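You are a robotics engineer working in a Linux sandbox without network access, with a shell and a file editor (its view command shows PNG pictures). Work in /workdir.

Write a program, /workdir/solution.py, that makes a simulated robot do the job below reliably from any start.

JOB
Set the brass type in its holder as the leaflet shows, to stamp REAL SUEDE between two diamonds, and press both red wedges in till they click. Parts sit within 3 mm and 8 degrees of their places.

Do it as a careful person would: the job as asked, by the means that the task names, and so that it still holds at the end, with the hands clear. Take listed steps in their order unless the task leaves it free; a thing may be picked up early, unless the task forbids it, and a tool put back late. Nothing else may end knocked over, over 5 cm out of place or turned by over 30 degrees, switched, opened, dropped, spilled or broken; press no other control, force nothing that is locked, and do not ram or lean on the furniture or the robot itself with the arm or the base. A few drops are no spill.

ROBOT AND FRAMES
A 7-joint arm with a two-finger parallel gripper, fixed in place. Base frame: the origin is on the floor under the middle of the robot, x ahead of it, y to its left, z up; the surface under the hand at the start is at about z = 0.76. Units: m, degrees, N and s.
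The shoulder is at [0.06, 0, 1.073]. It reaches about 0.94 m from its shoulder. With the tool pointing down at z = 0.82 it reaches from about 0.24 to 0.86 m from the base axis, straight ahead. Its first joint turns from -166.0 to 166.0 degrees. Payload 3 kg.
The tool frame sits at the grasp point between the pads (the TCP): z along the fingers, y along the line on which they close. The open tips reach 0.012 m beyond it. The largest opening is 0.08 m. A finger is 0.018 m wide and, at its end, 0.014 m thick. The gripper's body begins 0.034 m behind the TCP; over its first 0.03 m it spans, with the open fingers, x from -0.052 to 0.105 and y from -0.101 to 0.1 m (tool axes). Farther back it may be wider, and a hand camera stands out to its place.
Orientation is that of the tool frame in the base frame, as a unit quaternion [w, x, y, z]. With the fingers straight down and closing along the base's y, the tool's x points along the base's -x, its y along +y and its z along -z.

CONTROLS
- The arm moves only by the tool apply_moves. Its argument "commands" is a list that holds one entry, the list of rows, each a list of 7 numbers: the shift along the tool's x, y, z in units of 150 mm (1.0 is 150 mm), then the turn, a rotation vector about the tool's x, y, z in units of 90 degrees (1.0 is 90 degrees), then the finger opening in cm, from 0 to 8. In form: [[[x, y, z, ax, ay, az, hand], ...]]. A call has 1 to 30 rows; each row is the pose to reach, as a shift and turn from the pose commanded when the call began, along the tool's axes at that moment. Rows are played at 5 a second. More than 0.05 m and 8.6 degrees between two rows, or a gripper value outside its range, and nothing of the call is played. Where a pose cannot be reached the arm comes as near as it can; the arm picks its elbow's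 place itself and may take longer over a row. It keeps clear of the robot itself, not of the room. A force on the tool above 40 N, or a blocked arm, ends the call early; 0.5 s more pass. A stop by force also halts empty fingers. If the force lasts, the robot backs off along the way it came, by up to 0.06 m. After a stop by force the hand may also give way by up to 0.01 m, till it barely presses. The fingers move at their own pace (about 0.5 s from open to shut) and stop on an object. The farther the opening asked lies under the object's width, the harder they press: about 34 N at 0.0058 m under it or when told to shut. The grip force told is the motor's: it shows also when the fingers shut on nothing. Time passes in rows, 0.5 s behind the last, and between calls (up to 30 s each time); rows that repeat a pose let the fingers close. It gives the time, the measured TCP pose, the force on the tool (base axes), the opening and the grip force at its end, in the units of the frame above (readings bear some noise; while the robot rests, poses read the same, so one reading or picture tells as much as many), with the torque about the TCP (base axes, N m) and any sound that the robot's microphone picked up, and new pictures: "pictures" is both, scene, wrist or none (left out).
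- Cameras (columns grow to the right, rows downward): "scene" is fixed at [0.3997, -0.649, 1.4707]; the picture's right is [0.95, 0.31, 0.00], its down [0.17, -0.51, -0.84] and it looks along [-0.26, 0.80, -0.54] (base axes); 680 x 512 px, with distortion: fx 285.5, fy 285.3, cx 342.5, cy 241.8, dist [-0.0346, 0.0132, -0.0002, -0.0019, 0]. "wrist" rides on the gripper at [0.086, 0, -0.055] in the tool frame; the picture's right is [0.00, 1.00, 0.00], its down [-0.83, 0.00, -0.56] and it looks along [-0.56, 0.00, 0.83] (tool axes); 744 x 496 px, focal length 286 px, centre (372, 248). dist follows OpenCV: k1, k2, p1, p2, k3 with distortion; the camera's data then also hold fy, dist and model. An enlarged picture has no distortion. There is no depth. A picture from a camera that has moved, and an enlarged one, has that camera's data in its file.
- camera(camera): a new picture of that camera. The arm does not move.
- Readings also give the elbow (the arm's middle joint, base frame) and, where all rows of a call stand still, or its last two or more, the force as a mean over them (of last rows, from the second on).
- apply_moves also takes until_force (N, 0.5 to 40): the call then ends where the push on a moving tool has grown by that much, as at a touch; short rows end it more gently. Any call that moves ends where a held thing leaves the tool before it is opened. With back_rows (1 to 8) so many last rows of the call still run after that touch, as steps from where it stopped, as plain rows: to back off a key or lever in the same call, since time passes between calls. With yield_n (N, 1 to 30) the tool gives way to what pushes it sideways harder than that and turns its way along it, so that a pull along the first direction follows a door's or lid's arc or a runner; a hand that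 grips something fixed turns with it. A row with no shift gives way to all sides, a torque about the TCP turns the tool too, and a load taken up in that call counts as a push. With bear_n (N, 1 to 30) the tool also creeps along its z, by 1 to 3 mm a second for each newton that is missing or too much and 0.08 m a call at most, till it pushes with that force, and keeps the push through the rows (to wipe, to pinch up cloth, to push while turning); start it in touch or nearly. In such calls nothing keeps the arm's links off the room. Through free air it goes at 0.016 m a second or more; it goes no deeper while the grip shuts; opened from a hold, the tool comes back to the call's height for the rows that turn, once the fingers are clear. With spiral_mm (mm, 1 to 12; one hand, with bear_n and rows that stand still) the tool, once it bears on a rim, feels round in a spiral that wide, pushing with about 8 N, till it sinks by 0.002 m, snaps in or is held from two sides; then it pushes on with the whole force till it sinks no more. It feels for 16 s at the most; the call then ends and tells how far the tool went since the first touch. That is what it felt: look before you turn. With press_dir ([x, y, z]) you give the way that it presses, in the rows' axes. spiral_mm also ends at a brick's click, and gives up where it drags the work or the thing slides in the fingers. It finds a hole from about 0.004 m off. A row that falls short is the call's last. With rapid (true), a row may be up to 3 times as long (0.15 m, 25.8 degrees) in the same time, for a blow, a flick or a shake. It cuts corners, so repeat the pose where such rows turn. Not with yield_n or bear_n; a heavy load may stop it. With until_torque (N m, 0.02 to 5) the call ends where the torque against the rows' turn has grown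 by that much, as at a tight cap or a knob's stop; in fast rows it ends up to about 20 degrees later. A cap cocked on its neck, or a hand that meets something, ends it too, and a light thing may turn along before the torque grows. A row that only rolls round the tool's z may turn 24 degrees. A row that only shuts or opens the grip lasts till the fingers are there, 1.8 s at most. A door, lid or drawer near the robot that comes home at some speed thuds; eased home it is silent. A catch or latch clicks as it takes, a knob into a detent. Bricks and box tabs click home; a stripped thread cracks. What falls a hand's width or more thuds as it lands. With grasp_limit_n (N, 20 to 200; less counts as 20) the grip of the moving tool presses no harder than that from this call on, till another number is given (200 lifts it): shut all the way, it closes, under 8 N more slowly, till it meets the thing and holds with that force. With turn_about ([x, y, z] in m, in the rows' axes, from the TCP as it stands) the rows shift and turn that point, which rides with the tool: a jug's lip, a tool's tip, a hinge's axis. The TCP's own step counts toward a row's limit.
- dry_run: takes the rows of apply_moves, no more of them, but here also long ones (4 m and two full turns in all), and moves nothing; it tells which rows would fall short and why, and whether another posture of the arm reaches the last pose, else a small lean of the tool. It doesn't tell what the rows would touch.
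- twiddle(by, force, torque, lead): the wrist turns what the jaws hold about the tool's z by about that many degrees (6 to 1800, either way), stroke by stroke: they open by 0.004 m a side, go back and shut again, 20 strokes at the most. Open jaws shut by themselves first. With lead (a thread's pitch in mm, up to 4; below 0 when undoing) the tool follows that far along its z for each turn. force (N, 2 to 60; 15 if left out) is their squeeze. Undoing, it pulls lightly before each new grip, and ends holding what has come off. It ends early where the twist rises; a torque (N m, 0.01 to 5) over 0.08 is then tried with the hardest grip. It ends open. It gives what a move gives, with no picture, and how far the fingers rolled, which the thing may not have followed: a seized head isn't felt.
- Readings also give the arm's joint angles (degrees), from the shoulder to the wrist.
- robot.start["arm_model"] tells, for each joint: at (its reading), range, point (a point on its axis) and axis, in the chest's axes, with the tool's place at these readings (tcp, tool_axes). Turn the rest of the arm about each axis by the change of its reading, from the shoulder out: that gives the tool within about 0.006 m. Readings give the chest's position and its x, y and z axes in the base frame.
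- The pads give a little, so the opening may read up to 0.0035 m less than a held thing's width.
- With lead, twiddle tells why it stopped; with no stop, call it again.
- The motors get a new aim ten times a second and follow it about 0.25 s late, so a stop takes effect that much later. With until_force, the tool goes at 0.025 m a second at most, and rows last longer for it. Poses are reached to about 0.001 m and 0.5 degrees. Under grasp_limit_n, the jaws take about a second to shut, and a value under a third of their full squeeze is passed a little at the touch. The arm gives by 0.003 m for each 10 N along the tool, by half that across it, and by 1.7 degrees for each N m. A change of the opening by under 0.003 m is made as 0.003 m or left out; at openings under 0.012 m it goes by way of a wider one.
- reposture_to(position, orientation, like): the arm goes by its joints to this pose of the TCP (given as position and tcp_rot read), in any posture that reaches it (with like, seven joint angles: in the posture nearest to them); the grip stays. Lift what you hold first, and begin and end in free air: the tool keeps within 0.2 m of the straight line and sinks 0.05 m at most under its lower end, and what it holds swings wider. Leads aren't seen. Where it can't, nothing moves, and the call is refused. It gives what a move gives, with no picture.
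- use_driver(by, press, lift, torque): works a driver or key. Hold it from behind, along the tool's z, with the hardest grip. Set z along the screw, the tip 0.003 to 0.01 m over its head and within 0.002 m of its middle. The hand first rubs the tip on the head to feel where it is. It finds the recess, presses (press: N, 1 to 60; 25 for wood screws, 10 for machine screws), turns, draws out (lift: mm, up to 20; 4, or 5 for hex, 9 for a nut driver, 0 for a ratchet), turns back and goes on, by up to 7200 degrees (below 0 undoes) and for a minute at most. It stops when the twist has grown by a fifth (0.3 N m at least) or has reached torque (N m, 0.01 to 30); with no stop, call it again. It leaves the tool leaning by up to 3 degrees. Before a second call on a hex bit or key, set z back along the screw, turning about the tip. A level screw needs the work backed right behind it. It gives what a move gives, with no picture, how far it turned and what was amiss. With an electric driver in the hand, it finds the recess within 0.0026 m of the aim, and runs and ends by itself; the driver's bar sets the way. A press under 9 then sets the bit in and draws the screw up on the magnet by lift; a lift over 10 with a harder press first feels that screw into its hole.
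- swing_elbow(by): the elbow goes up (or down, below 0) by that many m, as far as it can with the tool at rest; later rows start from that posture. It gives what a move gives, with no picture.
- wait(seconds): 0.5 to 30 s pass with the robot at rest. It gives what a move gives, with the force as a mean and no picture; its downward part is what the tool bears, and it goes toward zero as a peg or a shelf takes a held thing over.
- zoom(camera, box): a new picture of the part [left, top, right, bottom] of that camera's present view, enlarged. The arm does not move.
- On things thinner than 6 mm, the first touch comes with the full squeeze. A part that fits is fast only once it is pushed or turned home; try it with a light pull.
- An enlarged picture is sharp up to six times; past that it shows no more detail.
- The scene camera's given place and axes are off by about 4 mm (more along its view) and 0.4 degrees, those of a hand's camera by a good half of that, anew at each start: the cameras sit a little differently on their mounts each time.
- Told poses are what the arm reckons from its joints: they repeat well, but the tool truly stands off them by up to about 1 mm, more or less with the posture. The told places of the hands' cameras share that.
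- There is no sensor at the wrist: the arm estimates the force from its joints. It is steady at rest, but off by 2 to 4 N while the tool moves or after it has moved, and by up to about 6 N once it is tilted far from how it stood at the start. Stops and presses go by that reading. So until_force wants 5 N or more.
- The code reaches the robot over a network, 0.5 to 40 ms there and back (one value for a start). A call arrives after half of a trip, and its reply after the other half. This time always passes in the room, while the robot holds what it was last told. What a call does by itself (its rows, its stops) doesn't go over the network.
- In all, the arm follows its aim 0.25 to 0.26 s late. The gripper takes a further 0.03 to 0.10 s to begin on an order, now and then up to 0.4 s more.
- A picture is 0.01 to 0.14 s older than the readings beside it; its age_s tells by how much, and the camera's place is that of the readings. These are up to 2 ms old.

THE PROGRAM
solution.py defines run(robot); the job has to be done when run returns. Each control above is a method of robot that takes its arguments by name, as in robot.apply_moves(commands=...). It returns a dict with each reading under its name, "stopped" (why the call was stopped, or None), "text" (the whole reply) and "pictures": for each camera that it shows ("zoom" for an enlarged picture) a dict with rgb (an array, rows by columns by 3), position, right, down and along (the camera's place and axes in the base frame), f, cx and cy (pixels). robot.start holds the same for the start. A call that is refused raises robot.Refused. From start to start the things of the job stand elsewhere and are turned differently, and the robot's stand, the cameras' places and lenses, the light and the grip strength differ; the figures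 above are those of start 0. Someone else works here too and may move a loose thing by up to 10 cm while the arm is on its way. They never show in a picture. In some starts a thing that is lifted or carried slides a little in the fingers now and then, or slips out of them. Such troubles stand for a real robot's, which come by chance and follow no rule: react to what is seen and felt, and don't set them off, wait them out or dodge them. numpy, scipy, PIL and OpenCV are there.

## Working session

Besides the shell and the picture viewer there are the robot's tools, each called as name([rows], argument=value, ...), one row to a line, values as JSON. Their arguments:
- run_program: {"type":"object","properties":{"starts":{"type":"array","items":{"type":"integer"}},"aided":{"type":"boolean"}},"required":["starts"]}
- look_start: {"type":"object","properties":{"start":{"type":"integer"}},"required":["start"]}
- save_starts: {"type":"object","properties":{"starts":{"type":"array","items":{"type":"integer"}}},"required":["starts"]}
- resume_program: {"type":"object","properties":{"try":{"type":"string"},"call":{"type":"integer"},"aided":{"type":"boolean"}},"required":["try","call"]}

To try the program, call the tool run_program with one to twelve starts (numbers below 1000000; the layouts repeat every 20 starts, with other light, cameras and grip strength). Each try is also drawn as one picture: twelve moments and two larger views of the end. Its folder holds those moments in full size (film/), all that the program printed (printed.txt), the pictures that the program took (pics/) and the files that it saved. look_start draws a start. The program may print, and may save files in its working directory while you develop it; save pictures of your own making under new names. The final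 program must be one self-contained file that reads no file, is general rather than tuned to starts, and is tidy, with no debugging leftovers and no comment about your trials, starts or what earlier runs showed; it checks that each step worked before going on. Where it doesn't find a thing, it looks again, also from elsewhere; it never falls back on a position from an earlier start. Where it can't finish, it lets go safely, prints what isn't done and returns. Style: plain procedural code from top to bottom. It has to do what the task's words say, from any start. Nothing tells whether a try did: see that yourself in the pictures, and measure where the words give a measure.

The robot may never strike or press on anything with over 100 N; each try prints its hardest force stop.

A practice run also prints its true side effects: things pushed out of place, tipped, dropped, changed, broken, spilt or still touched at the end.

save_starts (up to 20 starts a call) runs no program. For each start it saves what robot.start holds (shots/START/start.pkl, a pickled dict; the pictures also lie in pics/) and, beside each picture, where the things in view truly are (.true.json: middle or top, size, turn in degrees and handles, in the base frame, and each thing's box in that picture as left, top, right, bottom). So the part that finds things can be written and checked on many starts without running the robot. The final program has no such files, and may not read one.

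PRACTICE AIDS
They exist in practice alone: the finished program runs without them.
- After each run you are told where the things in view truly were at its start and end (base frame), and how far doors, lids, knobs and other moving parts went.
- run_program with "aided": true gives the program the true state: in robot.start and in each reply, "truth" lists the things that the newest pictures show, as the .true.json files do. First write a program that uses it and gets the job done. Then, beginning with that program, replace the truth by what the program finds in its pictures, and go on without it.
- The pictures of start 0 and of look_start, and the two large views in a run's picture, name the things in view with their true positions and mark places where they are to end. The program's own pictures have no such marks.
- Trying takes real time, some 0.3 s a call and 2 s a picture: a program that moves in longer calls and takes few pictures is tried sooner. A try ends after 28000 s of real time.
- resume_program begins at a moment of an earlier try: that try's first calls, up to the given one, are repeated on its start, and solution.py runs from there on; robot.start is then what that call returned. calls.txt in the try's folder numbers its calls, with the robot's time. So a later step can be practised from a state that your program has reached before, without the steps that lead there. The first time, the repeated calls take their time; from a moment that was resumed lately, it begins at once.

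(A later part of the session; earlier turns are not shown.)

```bash
cd /workdir && ls && cat build.sh && wc -l src/*.py
```

```text
build.sh
dev.py
drop_harness.py
e1.py
e2.py
e3.py
e4.py
f.sh
glyphs.pkl
good_v1.py
good_v2.py
lib0.py
mont.py
mounts.pkl
odd.py
odd2.py
pics
runs
shots
show.py
solution.py
src
start0
t1.py
t10.py
t11.py
t12.py
t13.py
t14.py
t15.py
t16.py
t17.py
t18.py
t19.py
t2.py
t20.py
t21.py
t22.py
t23.py
t24.py
t25.py
t26.py
t27.py
t28.py
t29.py
t3.py
t30.py
t4.py
t5.py
t6.py
t7.py
t8.py
t9.py
tab.py
util.py
#!/bin/bash
cd /workdir
if [ "$1" = final ]; then cat src/[a-y]_*.py > solution.py; else cat src/[a-z]_*.py > solution.py; fi
if [ "$1" = drop ]; then cat drop_harness.py >> solution.py; fi
python3 -c "compile(open('solution.py').read(),'s','exec')"
  258 src/a_geom.py
  100 src/b_models.py
  101 src/c_robot.py
  211 src/d_site.py
  305 src/e_pieces.py
  291 src/f_plan.py
  471 src/g_job.py
   72 src/z_debug.py
 1809 total
```

```bash
cd /workdir && cat src/a_geom.py src/b_models.py src/c_robot.py
```

```text
"""Sets brass type in its holder to stamp REAL SUEDE between two diamonds.

Lengths are in mm and angles in degrees; only the calls to the robot use its own units.
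A pose is a pair (axes, origin). The holder's frame has x along the channel to the right,
y away from the handle, and its origin under the channel's middle, on the board.
"""
from functools import lru_cache
from itertools import product

import cv2
import numpy as np
from scipy import ndimage
from scipy.optimize import least_squares
from scipy.spatial import ConvexHull
from scipy.spatial.transform import Rotation

X, Y, Z = np.eye(3)


# ---------------------------------------------------------------- geometry

def turn(axis, degrees):
    return Rotation.from_rotvec(np.asarray(axis, float) * degrees, degrees=True).as_matrix()


def turning(one, other):
    """The least turn that brings one direction onto the other."""
    return Rotation.align_vectors([other], [one])[0].as_matrix()


def wrap(degrees):
    return (degrees + 180) % 360 - 180


def heading(v):
    return float(np.degrees(np.arctan2(v[1], v[0])))


def unit(v):
    return v / np.maximum(np.linalg.norm(v, axis=-1, keepdims=True), 1e-9)


def to_world(pose, points):
    return np.asarray(points, float) @ pose[0].T + pose[1]


def to_local(pose, points):
    return (np.asarray(points, float) - pose[1]) @ pose[0]


def compose(outer, inner):
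    return outer[0] @ inner[0], to_world(outer, inner[1])


def inverse(pose):
    return pose[0].T, -pose[1] @ pose[0]


def nudged(pose, step, axes=np.eye(3)):
    """The pose shifted by step[:3] and turned about its origin by step[3:], both along axes."""
    return turn(axes @ step[3:], 1) @ pose[0], pose[1] + axes @ step[:3]


def solid(corners):
    """A convex body: its corners, face planes, and edges with the two faces that meet there."""
    corners = np.array(corners, float)
    planes = np.unique(ConvexHull(corners).equations.round(5) + 0.0, axis=0)
    on = np.abs(corners @ planes[:, :3].T + planes[:, 3]) < 0.02
    edges = [(a, b, *np.flatnonzero(on[a] & on[b])[:2]) for a in range(len(corners))
             for b in range(a) if (on[a] & on[b]).sum() >= 2]
    return {"corners": corners, "planes": planes, "edges": np.array(edges)}


def box(xs, ys, zs):
    return solid([(x, y, z) for x in xs for y in ys for z in zs])


def tapered(wide, deep, high, foot_high, foot_in):
    """A block about its middle, drawn in on all sides at its foot."""
    rings = ((high / 2, 0), (foot_high - high / 2, 0), (-high / 2, foot_in))
    return solid([(i * (wide / 2 - d), j * (deep / 2 - d), z)
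                  for z, d in rings for i in (-1, 1) for j in (-1, 1)])


def wire(ends):
    """Bare edges, each from one of the points to the next, that hide nothing."""
    return {"corners": np.array(ends, float), "planes": np.array([[0, 0, 0, 1.0]]),
            "edges": np.array([(k, k + 1, 0, 0) for k in range(0, len(ends), 2)])}


def placed(body, pose):
    normals = body["planes"][:, :3] @ pose[0].T
    planes = np.c_[normals, body["planes"][:, 3] - normals @ pose[1]]
    return {"corners": to_world(pose, body["corners"]), "planes": planes, "edges": body["edges"]}


def clearance(body, points):
    """How far each point is outside the body, at least; below 0 inside."""
    return (points @ body["planes"][:, :3].T + body["planes"][:, 3]).max(-1)


def hidden(bodies, eye, points):
    """Which points lie behind one of the bodies as seen from the eye."""
    out = np.zeros(len(points), bool)
    for body in bodies:
        start = body["planes"][:, :3] @ eye + body["planes"][:, 3] + 0.03
        rate = (points - eye) @ body["planes"][:, :3].T
        at = -start / np.where(np.abs(rate) < 1e-9, 1e-9, rate)
        enter = np.where(rate < 0, at, 0).max(1)
        leave = np.where(rate >= 0, at, 1).min(1)
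        out |= enter < np.minimum(leave, 1)
    return out


# ---------------------------------------------------------------- pictures

def make_view(picture, mount=np.zeros(6)):
    """A picture with its camera's pose, corrected by the measured error of the camera's mount."""
    axes = Rotation.from_matrix(np.c_[picture["right"], picture["down"], picture["along"]]).as_matrix()
    told = axes, np.array(picture["position"], float) * 1000
    image = cv2.GaussianBlur(np.asarray(picture["rgb"], np.float32), (0, 0), 0.8)
    return {"told": told, "pose": nudged(told, mount, axes), "image": image, "f": picture["f"],
            "centre": np.array([picture["cx"], picture["cy"]]) - 0.5}


def shrunk(view, factor):
    """The same view with fewer pixels, if the factor is under 1."""
    factor = min(factor, 1.0)
    image = cv2.resize(view["image"], None, fx=factor, fy=factor, interpolation=cv2.INTER_AREA)
    return dict(view, image=image, f=view["f"] * factor, centre=(view["centre"] + 0.5) * factor - 0.5)


def project(view, points):
    local = to_local(view["pose"], points)
    return view["centre"] + view["f"] * local[..., :2] / np.maximum(local[..., 2:], 1)


def on_level(view, pixels, z):
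    """Where the rays through these pixels meet the level z."""
    flat = (np.asarray(pixels, float) - view["centre"]) / view["f"]
    rays = np.concatenate([flat, np.ones_like(flat[..., :1])], -1) @ view["pose"][0].T
    eye = view["pose"][1]
    return eye + rays * (z - eye[2]) / np.minimum(rays[..., 2:], -1e-3)


def in_picture(view, pixels, margin=0):
    size = np.array(view["image"].shape[1::-1])
    return ((pixels >= margin) & (pixels <= size - 1 - margin)).all(-1)


def pixels_per_mm(view, point):
    return view["f"] / max(to_local(view["pose"], point)[2], 1)


def sample(image, pixels):
    flat = np.asarray(pixels, np.float32).reshape(pixels.shape[0], -1, 2)
    values = cv2.remap(image, flat, None, cv2.INTER_LINEAR, borderMode=cv2.BORDER_REPLICATE)
    return values.reshape(pixels.shape[:-1] + image.shape[2:])


def plane_grid(pose, xs, ys, z=0.0):
    return to_world(pose, np.stack([*np.meshgrid(xs, ys), np.full((len(ys), len(xs)), z)], -1))


# ---------------------------------------------------------------- fitting bodies to edges

def edge_samples(view, bodies, pose, screens, spacing):
    """Points on the visible edges of the bodies and the edges' directions, in the bodies' frame."""
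    eye = to_local(pose, view["pose"][1])
    points, tangents = [np.zeros((0, 3))], [np.zeros((0, 3))]
    for body in bodies:
        facing = body["planes"][:, :3] @ eye + body["planes"][:, 3] > 0
        for a, b, left, right in body["edges"]:
            if facing[left] or facing[right]:
                ends = body["corners"][[a, b]]
                length = np.linalg.norm(np.diff(project(view, to_world(pose, ends)), axis=0))
                count = int(min(length / spacing, 600))
                points.append(ends[0] + np.outer((np.arange(count) + 0.5) / max(count, 1), ends[1] - ends[0]))
                tangents.append(np.tile(unit(ends[1] - ends[0]), (count, 1)))
    points, tangents = np.vstack(points), np.vstack(tangents)
    world = to_world(pose, points)
    seen = in_picture(view, project(view, world), 4) & ~hidden(bodies, eye, points)
    seen &= ~hidden(screens, view["pose"][1], world)
    return points[seen], tangents[seen]


def edge_profiles(view, points, tangents, reach):
    """The contrast across each edge point, up to reach pixels either side, and its peaks."""
    pixels = project(view, points)
    along = unit(project(view, points + 0.1 * tangents) - pixels)
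    normals = along[:, ::-1] * [1, -1]
    across = np.arange(-reach - 2, reach + 3)
    grid = (pixels[:, None, None] + across[:, None, None] * normals[:, None, None]
            + np.arange(-2, 3)[:, None] * along[:, None, None])
    colour = sample(view["image"], grid).mean(2)
    slope = np.linalg.norm(colour[:, 2:] - colour[:, :-2], axis=-1)
    before, here, after = slope[:, :-2], slope[:, 1:-1], slope[:, 2:]
    contrast = here / (colour[:, 2:-2].mean(-1) + 40)
    strength = np.where((here >= before) & (here > after), contrast ** 2 / (contrast ** 2 + 0.07 ** 2), 0)
    offset = across[2:-2] + np.clip(0.5 * (after - before) / np.maximum(2 * here - before - after, 1e-6), -1, 1)
    return pixels, normals, offset, strength


def fit(views, bodies, pose, spread, search=None, screens=(), axes=np.eye(3), spacing=7):
    """Moves the bodies till their edges lie on the pictures' edges.

    spread tells how far the pose may be off in each of its six freedoms (along axes); search lists
    steps that are tried first. Returns the pose, the share of edge that was found, and the matches.
    """
    spread = np.maximum(np.array(spread, float), 1e-3)
    moved = np.zeros(6)
    share, matches = 0.0, []
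    for steps in ([search] if search is not None else []) + [None, None]:
        rows = []
        for view in views:
            points, tangents = edge_samples(view, bodies, pose, screens, spacing)
            if len(points) < 6:
                continue
            world = to_world(pose, points)
            pixels, normals = edge_profiles(view, world, tangents @ pose[0].T, 0)[:2]
            slopes = np.stack([((project(view, to_world(nudged(pose, 0.01 * d, axes), points)) - pixels)
                                * normals).sum(1) * 100 for d in np.eye(6)], 1)
            rows.append((view, points, world, tangents @ pose[0].T, slopes))
        if not rows:
            return pose, 0.0, []
        slopes = np.vstack([row[4] for row in rows])
        shifts = np.zeros((1, len(slopes))) if steps is None else steps @ slopes.T
        reach = int(min(np.abs(shifts).max(), 150)) + 6
        pixels, normals, offset, strength = (np.vstack(part) for part in zip(
            *[edge_profiles(view, world, tangents, reach) for view, _, world, tangents, _ in rows]))
        every = np.arange(len(slopes))
        step, gate = np.zeros(6), 1.5
        if steps is not None:
            grain = [np.diff(np.unique(column)).min() if np.ptp(column) else 0 for column in steps.T]
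            gate = max(1.5, 0.4 * np.median(np.linalg.norm(slopes * grain, axis=1)))
            wide = np.arange(-int(2 * gate), int(2 * gate) + 1)
            soft = np.max([ndimage.shift(strength, (0, k), order=0) * np.exp(-0.5 * (k / gate) ** 2)
                           for k in wide], 0)
            index = np.clip(np.rint(shifts).astype(int) + reach, 0, 2 * reach)
            step = steps[soft[every, index].sum(1).argmax()].copy()
        for gate in (gate * 1.3, gate, 1.2, 1.0, 1.0):
            weight = strength * np.exp(-0.5 * ((offset - (slopes @ step)[:, None]) / gate) ** 2)
            best = weight.argmax(1)
            weight, found = weight[every, best], offset[every, best]
            step = np.linalg.solve(slopes.T @ (slopes * weight[:, None]) + np.diag(spread ** -2.0),
                                   slopes.T @ (weight * found) - moved / spread ** 2)
        pose, moved, share = nudged(pose, step, axes), moved + step, float(weight.mean())
        cuts = np.cumsum([len(row[1]) for row in rows])[:-1]
        matches = list(zip([row[0] for row in rows], [row[1] for row in rows],
                           np.split(pixels + found[:, None] * normals, cuts),
                           np.split(normals, cuts), np.split(weight, cuts)))
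    return pose, share, matches


def lattice(*ranges):
    """All steps that combine the six given (limit, count of steps to either side); 0 fixes a freedom."""
    values = [np.linspace(-r[0], r[0], 2 * r[1] + 1) if r else [0.0] for r in ranges]
    return np.stack(np.meshgrid(*values), -1).reshape(-1, 6)


# ---------------------------------------------------------------- shapes of the things and of the hand

BOARD_HALF, BOARD_THICK = (310.0, 105.0), 9.0
HOLDER_HALF, HOLDER_TOP, FLOOR = (105.0, 29.9), 24.0, 14.0
CHANNEL_HALF, CHAMFER = (89.6, 8.33), 1.2
HOLDER = [box((-CHANNEL_HALF[0], CHANNEL_HALF[0]), (-CHANNEL_HALF[1], CHANNEL_HALF[1]), (0, FLOOR))]
for side in (-1, 1):
    walls = [((outer, 0), (outer, HOLDER_TOP), (inner + CHAMFER, HOLDER_TOP), (inner, HOLDER_TOP - CHAMFER), (inner, 0))
             for outer, inner in zip(HOLDER_HALF, CHANNEL_HALF)]
    HOLDER.append(solid([(side * x, y * CHANNEL_HALF[1], z) for y in (-1, 1) for x, z in walls[0]]))
    HOLDER.append(solid([(x * HOLDER_HALF[0], side * y, z) for x in (-1, 1) for y, z in walls[1]]))
HOLDER_BLOCK = box((-HOLDER_HALF[0], HOLDER_HALF[0]), (-HOLDER_HALF[1], HOLDER_HALF[1]), (0, HOLDER_TOP))
HANDLE = box((-8, 8), (-113, -HOLDER_HALF[1]), (3, 21))
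BOARD = box((-BOARD_HALF[0], BOARD_HALF[0]), (-BOARD_HALF[1], BOARD_HALF[1]), (-BOARD_THICK, 0))

BENCH = box((-900, 900), (-900, 900), (-60, -BOARD_THICK))
LEAFLET_WIDE, LEAFLET_DEEP, LEAFLET_HIGH = 420.0, 196.0, 265.0

# Outlines of the mirrored letters as seen from above, in tenths of a mm; a bar begins a hole.
GLYPHS = {
    "diamond": "0,55 -40,0 0,-55 40,0",
    "A": "-6,60 -48,-60 -30,-60 -18,-27 18,-27 30,-60 48,-60 6,60 | 0,25 10,-7 -10,-7",
    "B": "-25,50 -34,40 -36,26 -31,12 -22,4 -38,-5 -45,-15 -48,-28 -45,-40 -37,-50 -21,-58 -3,-60 48,-60 48,60 "
         "6,60 -12,57 | -21,-20 -9,-11 23,-9 23,-39 -10,-39 -21,-31 | -8,35 0,39 23,40 23,11 4,11 -5,14 -11,26",
    "D": "48,60 7,60 -18,55 -35,40 -45,21 -48,0 -45,-21 -35,-40 -18,-55 7,-60 48,-60 | "
         "29,39 8,39 -5,36 -17,29 -25,16 -28,0 -25,-16 -17,-29 -5,-36 8,-39 29,-39",
    "E": "-46,60 -46,39 19,39 19,10 -44,10 -44,-10 19,-10 19,-40 -48,-40 -48,-60 48,-60 48,60",
    "F": "-48,60 -48,40 16,40 16,13 -48,13 -48,-7 16,-7 16,-60 48,-60 48,60",
    "L": "48,60 19,60 19,-40 -48,-40 -48,-60 48,-60",
    "O": "0,60 -19,56 -35,43 -45,23 -48,0 -45,-23 -35,-43 -19,-56 0,-60 19,-56 35,-43 45,-23 48,0 45,23 35,43 "
         "19,56 | 0,40 13,37 25,24 31,0 25,-24 13,-37 0,-40 -13,-37 -25,-24 -31,0 -25,24 -13,37",
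    "P": "-36,49 -45,38 -48,23 -45,10 -35,-1 -18,-9 21,-11 21,-60 48,-60 48,60 -1,60 -20,57 | "
         "21,39 21,9 -7,10 -19,19 -20,29 -13,37 -2,39",
    "R": "48,60 0,59 -13,50 -21,39 -24,23 -18,6 -8,-4 -18,-15 -48,-60 -22,-60 2,-23 10,-15 26,-11 26,-60 48,-60 | "
         "3,36 11,40 26,40 26,10 9,11 1,16 -2,27",
    "S": "-41,51 -41,26 -21,37 -3,40 14,37 19,29 9,18 -37,-5 -48,-26 -44,-41 -33,-52 -20,-58 -2,-60 24,-58 46,-49 "
         "46,-21 31,-32 12,-40 -9,-39 -20,-30 -10,-16 36,7 48,27 44,41 33,51 14,59 -14,59",
    "U": "-48,60 -48,-14 -45,-32 -35,-47 -19,-57 0,-60 19,-57 35,-47 45,-32 48,-14 48,60 28,60 28,-16 25,-28 "
         "15,-37 0,-40 -15,-37 -25,-28 -28,-16 -28,60"}
OUTLINES = {name: [np.array([point.split(",") for point in loop.split()], float) / 10 for loop in text.split("|")]
            for name, text in GLYPHS.items()}
FACE, RELIEF = 12.2, 1.15

# A piece's frame is at its middle, z toward its face; "type" is a piece of type that has not been read.
SIZES = {"spacer": np.array([12, 16, 19.0]), "wedge": np.array([16, 16, 20.4]), "type": np.array([12, 16, 22.0])}
SHAPES = {"spacer": [tapered(*SIZES["spacer"], 1.5, 1.0)], "wedge": [tapered(*SIZES["wedge"], 7.0, 2.0)],
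          "type": [tapered(*SIZES["type"], 1.5, 1.0), box((-5.7, 5.7), (-7.7, 7.7), (10.99, 11.06))]}
for name, loops in OUTLINES.items():
    SIZES[name] = SIZES["type"]
    SHAPES[name] = SHAPES["type"] + [wire([(*end, FACE) for loop in loops
                                           for k in range(len(loop)) for end in (loop[k - 1], loop[k])])]

BOXES = {name: box((-wide / 2, wide / 2), (-deep / 2, deep / 2),
                   (-high / 2, high / 2 if name in ("spacer", "wedge") else FACE))
         for name, (wide, deep, high) in SIZES.items()}
BOXES["any"] = box((-11, 11), (-12, 12), (-17, 17))
ALIKE = {"diamond": (0, 180), "spacer": (0, 180), "wedge": (0, 90, 180, 270)}

# The row from right to left as the leaflet has it, and the middle of each piece's place in the holder.
ROW = ["wedge", "diamond"] + ["spacer" if letter == " " else letter for letter in "REAL SUEDE"] + ["diamond", "wedge"]
PITCHES = np.array([SIZES[name][0] + (0.4 if name == "wedge" else 0.2) for name in ROW])
SLOTS = [np.array([x, 0, FLOOR + SIZES[name][2] / 2])
         for name, x in zip(ROW, PITCHES.sum() / 2 - PITCHES.cumsum() + PITCHES / 2)]

TIP, PAD_HALF = 12.0, 9.1
CAMERA = (Rotation.from_matrix([[0, -0.8269, -0.5624], [1, 0, 0], [0, -0.5624, 0.8269]]).as_matrix(),
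          np.array([85.7, 0.0, -54.9]))


def pad_outline(opening):
    """The edges of the two black pads that the hand's camera sees, in the tool's frame."""
    lines = [(9.0, 9.35, -4.4), (9.0, 9.35, 8.9), (7.5, 1.5, 10.95), (7.5, 9.0, 10.95), (-8.5, 1.0, -5.4),
             (-8.5, 7.5, -5.4), (9.0, 2.0, -5.4), (9.0, 8.0, -5.4), (-7.5, 8.15, -5.4), (8.0, 8.15, -5.4)]
    return wire([(x, side * (opening / 2 + y), z) for side in (-1, 1) for x, y, z in lines])


@lru_cache(maxsize=None)
def finger_bodies(opening):
    """Both fingers as convex bodies in the tool's frame."""
    sections = (((0, -5.5), (14.5, -5.5), (0, TIP), (14.5, TIP)),
                ((7, -5.5), (15.5, -5.5), (18, -22), (26.5, -22)),
                ((11.5, -22), (26.5, -22), (11.5, -35), (26.5, -35)))
    return [solid([(x, side * (opening / 2 + y), z) for x in (-half, half) for y, z in section])
            for side in (-1, 1) for section, half in zip(sections, (PAD_HALF, 10.5, 10.5))]


PALM = solid([(x, y, z) for y in (-103, 103) for half, z in ((20, -33.5), (32, -102)) for x in (-half, half)])
HAND = [PALM, box((-53, -28), (-22, 22), (-82, -41)),
        solid([(x, y, z) for y in (-14, 14) for x, z in ((92, -46), (109, -68), (88, -83), (72, -61))]),
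        solid([(x, y, z) for y in (-6, 6) for x, z in ((78, -66), (82, -76), (25, -88), (25, -100))]),
        box((-38, 38), (-103, 103), (-150, -100))]
HAND_POINTS = np.vstack([np.linspace(body["corners"][a], body["corners"][b], 12) for body in HAND
                         for a in range(len(body["corners"])) for b in range(a)])

SHOULDER = np.array([60, 0, 1073.0])
UPPER_ARM, FOREARM, ARM_LENGTH = 327.0, 440.0, 712.0
KNUCKLE, WRIST_OFFSET = 210.0, 88.0
WRIST_MIDDLE, WRIST_PLAY = 45.0, 155.0


# ---------------------------------------------------------------- the arm and its camera

class GiveUp(Exception):
    """The job cannot be carried on."""


def tool_axes(yaw, pitch=0.0):
    """Fingers down, the camera looking along yaw; a pitch above 0 raises the camera's side."""
    return turn(Z, yaw) @ np.diag([-1.0, 1.0, -1.0]) @ turn(Y, pitch)


def note_reading(job, reading, loaded=False):
    """Keeps a reading. Rows count from the last aim, which is taken anew where the tool is off it."""
    w, x, y, z = reading["tcp_rot"]
    axes = Rotation.from_quat([x, y, z, w]).as_matrix()
    job["tool"] = axes, np.array(reading["position"], float) * 1000
    job["width"] = reading["width"] * 1000
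    job["reading"] = reading
    off_axes, off_place = compose(inverse(job["aim"]), job["tool"])
    astray = np.linalg.norm(off_place) > 1.2 or Rotation.from_matrix(off_axes).magnitude() > np.radians(0.7)
    if reading["stopped"] or (astray and not loaded):
        job["aim"] = job["tool"]
        job["yaw"] += wrap(heading(axes[:, 1]) - 90 - job["yaw"])
        job["pitch"] = float(np.degrees(np.arctan2(axes[2, 0], -axes[2, 2])))


def stance(job):
    """Where the tool is aimed: (position, yaw, pitch)."""
    return job["aim"][1], job["yaw"], job["pitch"]


def pose_of(stop):
    return tool_axes(stop[1], stop[2]), np.asarray(stop[0], float)


def between(start, stop, pace):
    """Evenly spaced stances after start, up to stop, at most pace mm and 7.5 degrees apart."""
    first, last = np.r_[start], np.r_[stop]
    count = int(max(np.linalg.norm((last - first)[:3]) / pace, np.linalg.norm((last - first)[3:]) / 7.5)) + 1
    return [(row[:3], row[3], row[4]) for row in np.linspace(first, last, count + 1)[1:]]


def rows_to(job, path):
    back = inverse(job["aim"])
    return [[*(shift / 150).tolist(), *(Rotation.from_matrix(axes).as_rotvec(degrees=True) / 90).tolist(),
             job["opening"] / 10] for axes, shift in (compose(back, pose_of(stop)) for stop in path)]


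def follow(job, stops, pace=30, loaded=False, **options):
    """Takes the tool through the stances, pausing at each. Tells whether nothing stopped it."""
    path = []
    for start, stop in zip([stance(job)] + stops, stops):
        path += path[-1:] + between(start, stop, pace)
    for first in range(0, len(path), 30):
        part = path[first:first + 30]
        reading = job["robot"].apply_moves(commands=[rows_to(job, part)], **options)
        job["aim"], (job["yaw"], job["pitch"]) = pose_of(part[-1]), part[-1][1:]
        note_reading(job, reading, loaded or first + 30 < len(path))
        if reading["stopped"]:
            return False
    return True


def go(job, position, yaw=None, pitch=None, **options):
    stop = position, job["yaw"] if yaw is None else yaw, job["pitch"] if pitch is None else pitch
    return follow(job, [stop], **options)


def set_fingers(job, opening, rows=3, loaded=False, **options):
    job["opening"] = opening
    reading = job["robot"].apply_moves(commands=[rows_to(job, [stance(job)] * rows)], **options)
    note_reading(job, reading, loaded)


def look(job, points=None, margin=0.0):
    """A picture from the hand: the whole view, or enlarged so that it just holds the points."""
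    if points is not None:
        lens = job["lens"]
        eye = compose(job["tool"], CAMERA)
        wide = dict(lens, pose=nudged(eye, job["mount"], eye[0]))
        size = np.array(lens["image"].shape[1::-1], float)
        pixels = np.clip(project(wide, points) + 0.5, 0, size)
        span = np.ptp(pixels, axis=0) + 2 * margin * pixels_per_mm(wide, np.mean(points, 0))
        half = size / 2 * max((span / size).max(), 1 / 6)
        if half[0] < 0.48 * size[0]:
            middle = np.clip((pixels.min(0) + pixels.max(0)) / 2, half, size - half)
            reply = job["robot"].zoom(camera="wrist", box=np.r_[middle - half, middle + half].round(2).tolist())
            return make_view(reply["pictures"]["zoom"], job["mount"])
    return make_view(job["robot"].camera(camera="wrist")["pictures"]["wrist"], job["mount"])


def tool_in(view):
    """The tool's pose when this picture was taken."""
    return compose(view["told"], inverse(CAMERA))


def screens_in(job, view):
    """The parts of the hand that hide things in this picture."""
    return [placed(body, tool_in(view)) for body in finger_bodies(round(job["width"], 1)) + [PALM]]
```

```bash
cd /workdir && cat src/d_site.py
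```

```text
# ---------------------------------------------------------------- finding the holder and the room around it

BENCH_LEVEL = 760.0
LOOKOUT_HEIGHT, SURVEY_HEIGHT, REACH = 430.0, 330.0, 860.0
WOOD = 190, 175, 135
CELL, ROOM_LOW, ROOM_HIGH = 4.0, np.array([-600, -360, -12.0]), np.array([600, 360, 300.0])


def tints(image):
    """Yellowness and brightness, in a form that a camera's exposure and colour cast only shift."""
    green, blue = np.log(image[..., 1] + 10), np.log(image[..., 2] + 10)
    return np.dstack([green - blue, 0.6 * green]).astype(np.float32)


def best_match(view, xs, ys, patches, bodies, height):
    """The pose at which a wide picture looks most like a thing, and how much so.

    The thing is given as coloured patches (xs, ys, colour) at a height over the board, and as bodies.
    """
    xs, ys = np.arange(*xs, 3.0), np.arange(*ys, 3.0)
    pattern = np.zeros((len(ys), len(xs), 3), np.float32)
    for (left, right), (near, far), colour in patches:
        pattern[np.ix_((ys > near) & (ys < far), (xs > left) & (xs < right))] = colour
    pattern = tints(cv2.GaussianBlur(pattern, (0, 0), 1))
    image, span = tints(view["image"]), np.arange(-540, 541, 3.0)
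    middle = on_level(view, view["centre"] * [1, 0.7], BENCH_LEVEL + BOARD_THICK)
    guesses = []
    for yaw in range(0, 360, 4):
        frame = turn(Z, yaw), middle
        grid = plane_grid(frame, span, span, height)
        pixels = project(view, grid)
        scores = cv2.matchTemplate(sample(image, pixels), pattern, cv2.TM_CCOEFF_NORMED)
        usable = ndimage.binary_erosion(in_picture(view, pixels), iterations=12)
        usable &= np.hypot(grid[..., 0], grid[..., 1]) < REACH
        scores *= usable[(ys < 0).sum():, (xs < 0).sum():][:scores.shape[0], :scores.shape[1]]
        row, column = np.unravel_index(scores.argmax(), scores.shape)
        guesses.append((scores.max(), (frame[0], to_world(frame, [span[column] - xs[0], span[row] - ys[0], 0]))))
    fitted = []
    for score, pose in sorted(guesses, key=lambda guess: -guess[0])[:25]:
        pose, share, _ = fit([view], bodies, pose, (5, 5, 0, 0, 0, 3),
                             lattice((6, 3), (6, 3), 0, 0, 0, (2, 4)), axes=pose[0], spacing=3)
        fitted.append((pose, score + share))
    return max(fitted, key=lambda guess: guess[1])


def about(half):
    return [(-h, h) for h in half]


def holder_corners(pose):
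    return to_world(pose, np.vstack([body["corners"] for body in HOLDER]))


def yaw_near(yaw, position):
    """The same direction as yaw, counted so that the wrist is as far as can be from its stops."""
    middle = heading(position - SHOULDER) + WRIST_MIDDLE
    return middle + wrap(yaw - middle)


def find_holder(job):
    """Looks down from high up, from one side after another, till a close look confirms the holder."""
    patches = [(*about((999, 999)), WOOD), (*about(HOLDER_HALF), (175, 190, 210)),
               (*about(CHANNEL_HALF), (120, 130, 145)), ((-8, 8), (-113, -45), (100, 75, 65))]
    top = BENCH_LEVEL + LOOKOUT_HEIGHT
    go(job, np.r_[job["aim"][1][:2], top])
    first = heading(job["aim"][1])
    for swing, radius in ((0, 360), (-30, 400), (30, 400), (0, 500), (70, 400), (35, 400), (-20, 400), (-70, 400)):
        bearing = np.clip(first + swing, -150, 150)
        go(job, turn(Z, bearing) @ [radius, 0, top], bearing, 0)
        pose, score = best_match(look(job), (-126, 127), (-126, 46), patches, HOLDER + [HANDLE], HOLDER_TOP - 4)
        if score < 0.8:
            continue
        above = to_world(pose, [0, -20, SURVEY_HEIGHT])
        go(job, above, yaw_near(heading(pose[0][:, 1]), above))
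        view = look(job, holder_corners(pose), 25)
        pose, share, _ = fit([view], HOLDER, pose, (8, 8, 5, 0, 0, 2),
                             lattice((14, 10), (14, 10), 0, 0, 0, (1.5, 2)), axes=pose[0])
        if share > 0.45:
            job["holder"] = pose
            return
    raise GiveUp("the holder was not found")


def calibrate(job):
    """Measures how the camera sits on its mount, from its own pads and three views of the holder."""
    holder, pads, sights = job["holder"], [], []
    ahead = yaw_near(heading(holder[0][:, 1]), holder[1])
    go(job, to_world(holder, [0, -20, 120]), ahead)
    for opening in (24, 80):
        set_fingers(job, opening, 5)
        outline = pad_outline(job["width"])
        view = look(job, to_world(job["tool"], outline["corners"]), 10)
        tool = tool_in(view)
        matches = fit([view], [outline], tool, (4, 4, 4, 0, 0, 0), lattice((9, 13), (9, 13), (9, 13), 0, 0, 0),
                      axes=tool[0], spacing=4)[2]
        pads += [(tool, 3, match) for match in matches]
    for swing, forward in ((-75, -20), (0, 20), (85, -20)):
        go(job, to_world(holder, [0, 0, 120]) + forward * turn(Z, ahead + swing)[:, 0], ahead + swing)
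        view = look(job, holder_corners(holder), 12)
        sights += fit([view], HOLDER, holder, (6, 6, 6, 0.5, 0.5, 1), lattice((12, 12), (12, 12), (10, 8), 0, 0, 0),
                      screens_in(job, view))[2]

    def misses(errors):
        moved, out = nudged(holder, np.r_[errors[6:9], 0, 0, errors[9]]), []
        for pose, weight, (view, points, pixels, normals, trust) in pads + [(moved, 1, s) for s in sights]:
            mounted = dict(view, pose=nudged(view["told"], errors[:6], view["told"][0]))
            across = ((project(mounted, to_world(pose, points)) - pixels) * normals).sum(1)
            out.append(weight * across * np.sqrt(trust) / pixels_per_mm(view, pose[1]))
        return np.concatenate(out)

    result = least_squares(misses, np.zeros(10), loss="soft_l1", f_scale=0.3)
    job["mount"] = result.x[:6]
    job["holder"] = nudged(holder, np.r_[result.x[6:9], 0, 0, result.x[9]])
    return float(np.sqrt(np.mean(result.fun ** 2)))


def find_board(job):
    """Finds the board under the holder, and its colour in this light."""
    holder = job["holder"]
    go(job, to_world(holder, [0, -60, SURVEY_HEIGHT]), yaw_near(heading(holder[0][:, 1]), holder[1]))
    view = look(job)
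    patches = [(*about((999, 999)), (120, 140, 175)), (*about(BOARD_HALF), WOOD)]
    axes, origin = best_match(view, (-330, 331), (-126, 127), patches, [BOARD], 0)[0]
    axes = axes if axes[:, 0] @ holder[0][:, 0] > 0 else turn(Z, 180) @ axes
    board, share, _ = fit([view], [BOARD], (axes, np.r_[origin[:2], holder[1][2]]), (3, 3, 0, 0, 0, 1),
                          lattice((3, 3), (3, 3), 0, 0, 0, 0), [placed(body, holder) for body in HOLDER], axes)
    if share < 0.25:
        raise GiveUp("the board was not found")
    job["board"] = board
    grid = plane_grid(board, np.arange(-280, 280, 5.0), np.arange(-90, 20, 5.0))
    job["wood"] = np.median(sample(view["image"], project(view, grid)), axis=(0, 1))


def stereo_heights(board, view, partner, ground):
    """How high over the board the surface is that the view shows in front of each of the ground points."""
    eye, other = to_local(board, [view["pose"][1], partner["pose"][1]])
    frame = compose(board, (turn(Z, heading(other - eye)), eye * [1, 1, 0]))
    grain, span = 1.5, np.arange(-540, 541, 1.5)
    grid = plane_grid(frame, span, span)
    pair = [sample(v["image"], project(v, grid)).astype(np.uint8) for v in (view, partner)]
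    matcher = cv2.StereoSGBM_create(-16, 96, 5, P1=600, P2=3600, disp12MaxDiff=1, uniquenessRatio=8,
                                    speckleWindowSize=100, speckleRange=1)
    shift = matcher.compute(*pair) / 16
    heights = np.where(shift > -15, eye[2] * shift / (shift + np.linalg.norm(other - eye) / grain), np.nan)
    at = (to_local(frame, ground) - span[0]) / grain
    return ndimage.map_coordinates(heights, [at[..., 1], at[..., 0]], order=0, cval=np.nan)


def surface_points(board, view, partners):
    """Points, in the board's frame, on whose height two pairs of pictures with crossed baselines agree."""
    wide, high = view["image"].shape[1::-1]
    pixels = np.stack(np.meshgrid(np.arange(8, wide - 8, 1.5), np.arange(4, 0.78 * high, 1.5)), -1)
    ground = on_level(view, pixels, board[1][2])
    first, second = (stereo_heights(board, view, partner, ground) for partner in partners)
    sure = np.abs(first - second) < 10
    eye, ground = to_local(board, view["pose"][1]), to_local(board, ground[sure])
    return ground + (first + second)[sure, None] / 2 / eye[2] * (eye - ground)


def leaflet_body(points):
    """The tent of the leaflet, completed from the points on its front panel."""
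    panel = points[(points[:, 2] > 110) & (points[:, 2] < 215)]
    for limit in (40, 15, 6, 4):
        if len(panel) < 300:
            return []
        rows = np.c_[panel[:, :2], np.ones(len(panel))]
        plane = np.linalg.lstsq(rows, panel[:, 2], rcond=None)[0]
        slope = np.linalg.norm(plane[:2])
        panel = panel[np.abs(rows @ plane - panel[:, 2]) < limit * np.hypot(1, slope)]
    if slope < 1:
        return []
    axes = turn(Z, heading(plane) - 90)
    ends = np.percentile(panel @ axes[:, 0], [0.5, 99.5])
    near = ends[np.abs(ends).argmin()]
    front, ridge = (np.array([-BOARD_THICK, LEAFLET_HIGH - BOARD_THICK]) - plane[2]) / slope
    section = (front, -BOARD_THICK), (ridge, LEAFLET_HIGH - BOARD_THICK), (front + LEAFLET_DEEP, -BOARD_THICK)
    return [solid([axes @ (x, y, z) for x in (near, near + np.sign(near) * LEAFLET_WIDE) for y, z in section])]


def map_obstacles(job, points):
    """Tabulates, in the board's frame, the distance to all that stands up around the board."""
    shape = ((ROOM_HIGH - ROOM_LOW) / CELL).astype(int)
    cells = np.rint((points - ROOM_LOW) / CELL).astype(int)
    beside = (np.abs(points[:, :2]) > np.add(BOARD_HALF, 8)).any(1)
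    keep = ((cells >= 0) & (cells < shape)).all(1) & (points[:, 2] > 26) & beside
    tops = np.full(shape[:2], -1)
    np.maximum.at(tops, tuple(cells[keep, :2].T), cells[keep, 2])
    tops = ndimage.median_filter(ndimage.grey_closing(tops, 5), 3)
    filled = np.arange(shape[2]) <= tops[..., None]
    leaflet = leaflet_body(points[keep])
    centres = np.moveaxis(np.indices(shape, np.float32), 0, -1) * CELL + ROOM_LOW.astype(np.float32)
    for body in leaflet:
        filled |= np.array([clearance(body, sheet) < CELL / 2 for sheet in centres])
    filled[0, 0, 0] = True
    job["distances"] = ndimage.distance_transform_edt(~filled, CELL).astype(np.float32)
    job["leaflet"] = [placed(body, job["board"]) for body in leaflet]


def scan_room(job):
    """Takes stereo pictures along the board, from above everything, and maps the obstacles."""
    board, points = job["board"], []
    for x in (0, -250, 250):
        views = []
        for dx, dy in ((0, -50), (0, 0), (50, 0)):
            place = to_world(board, [x + dx, dy - 10, SURVEY_HEIGHT])
            go(job, place, yaw_near(heading(board[0][:, 1]), place))
            views.append(look(job))
        points.append(surface_points(board, views[1], views[::2]))
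    map_obstacles(job, np.vstack(points))
```

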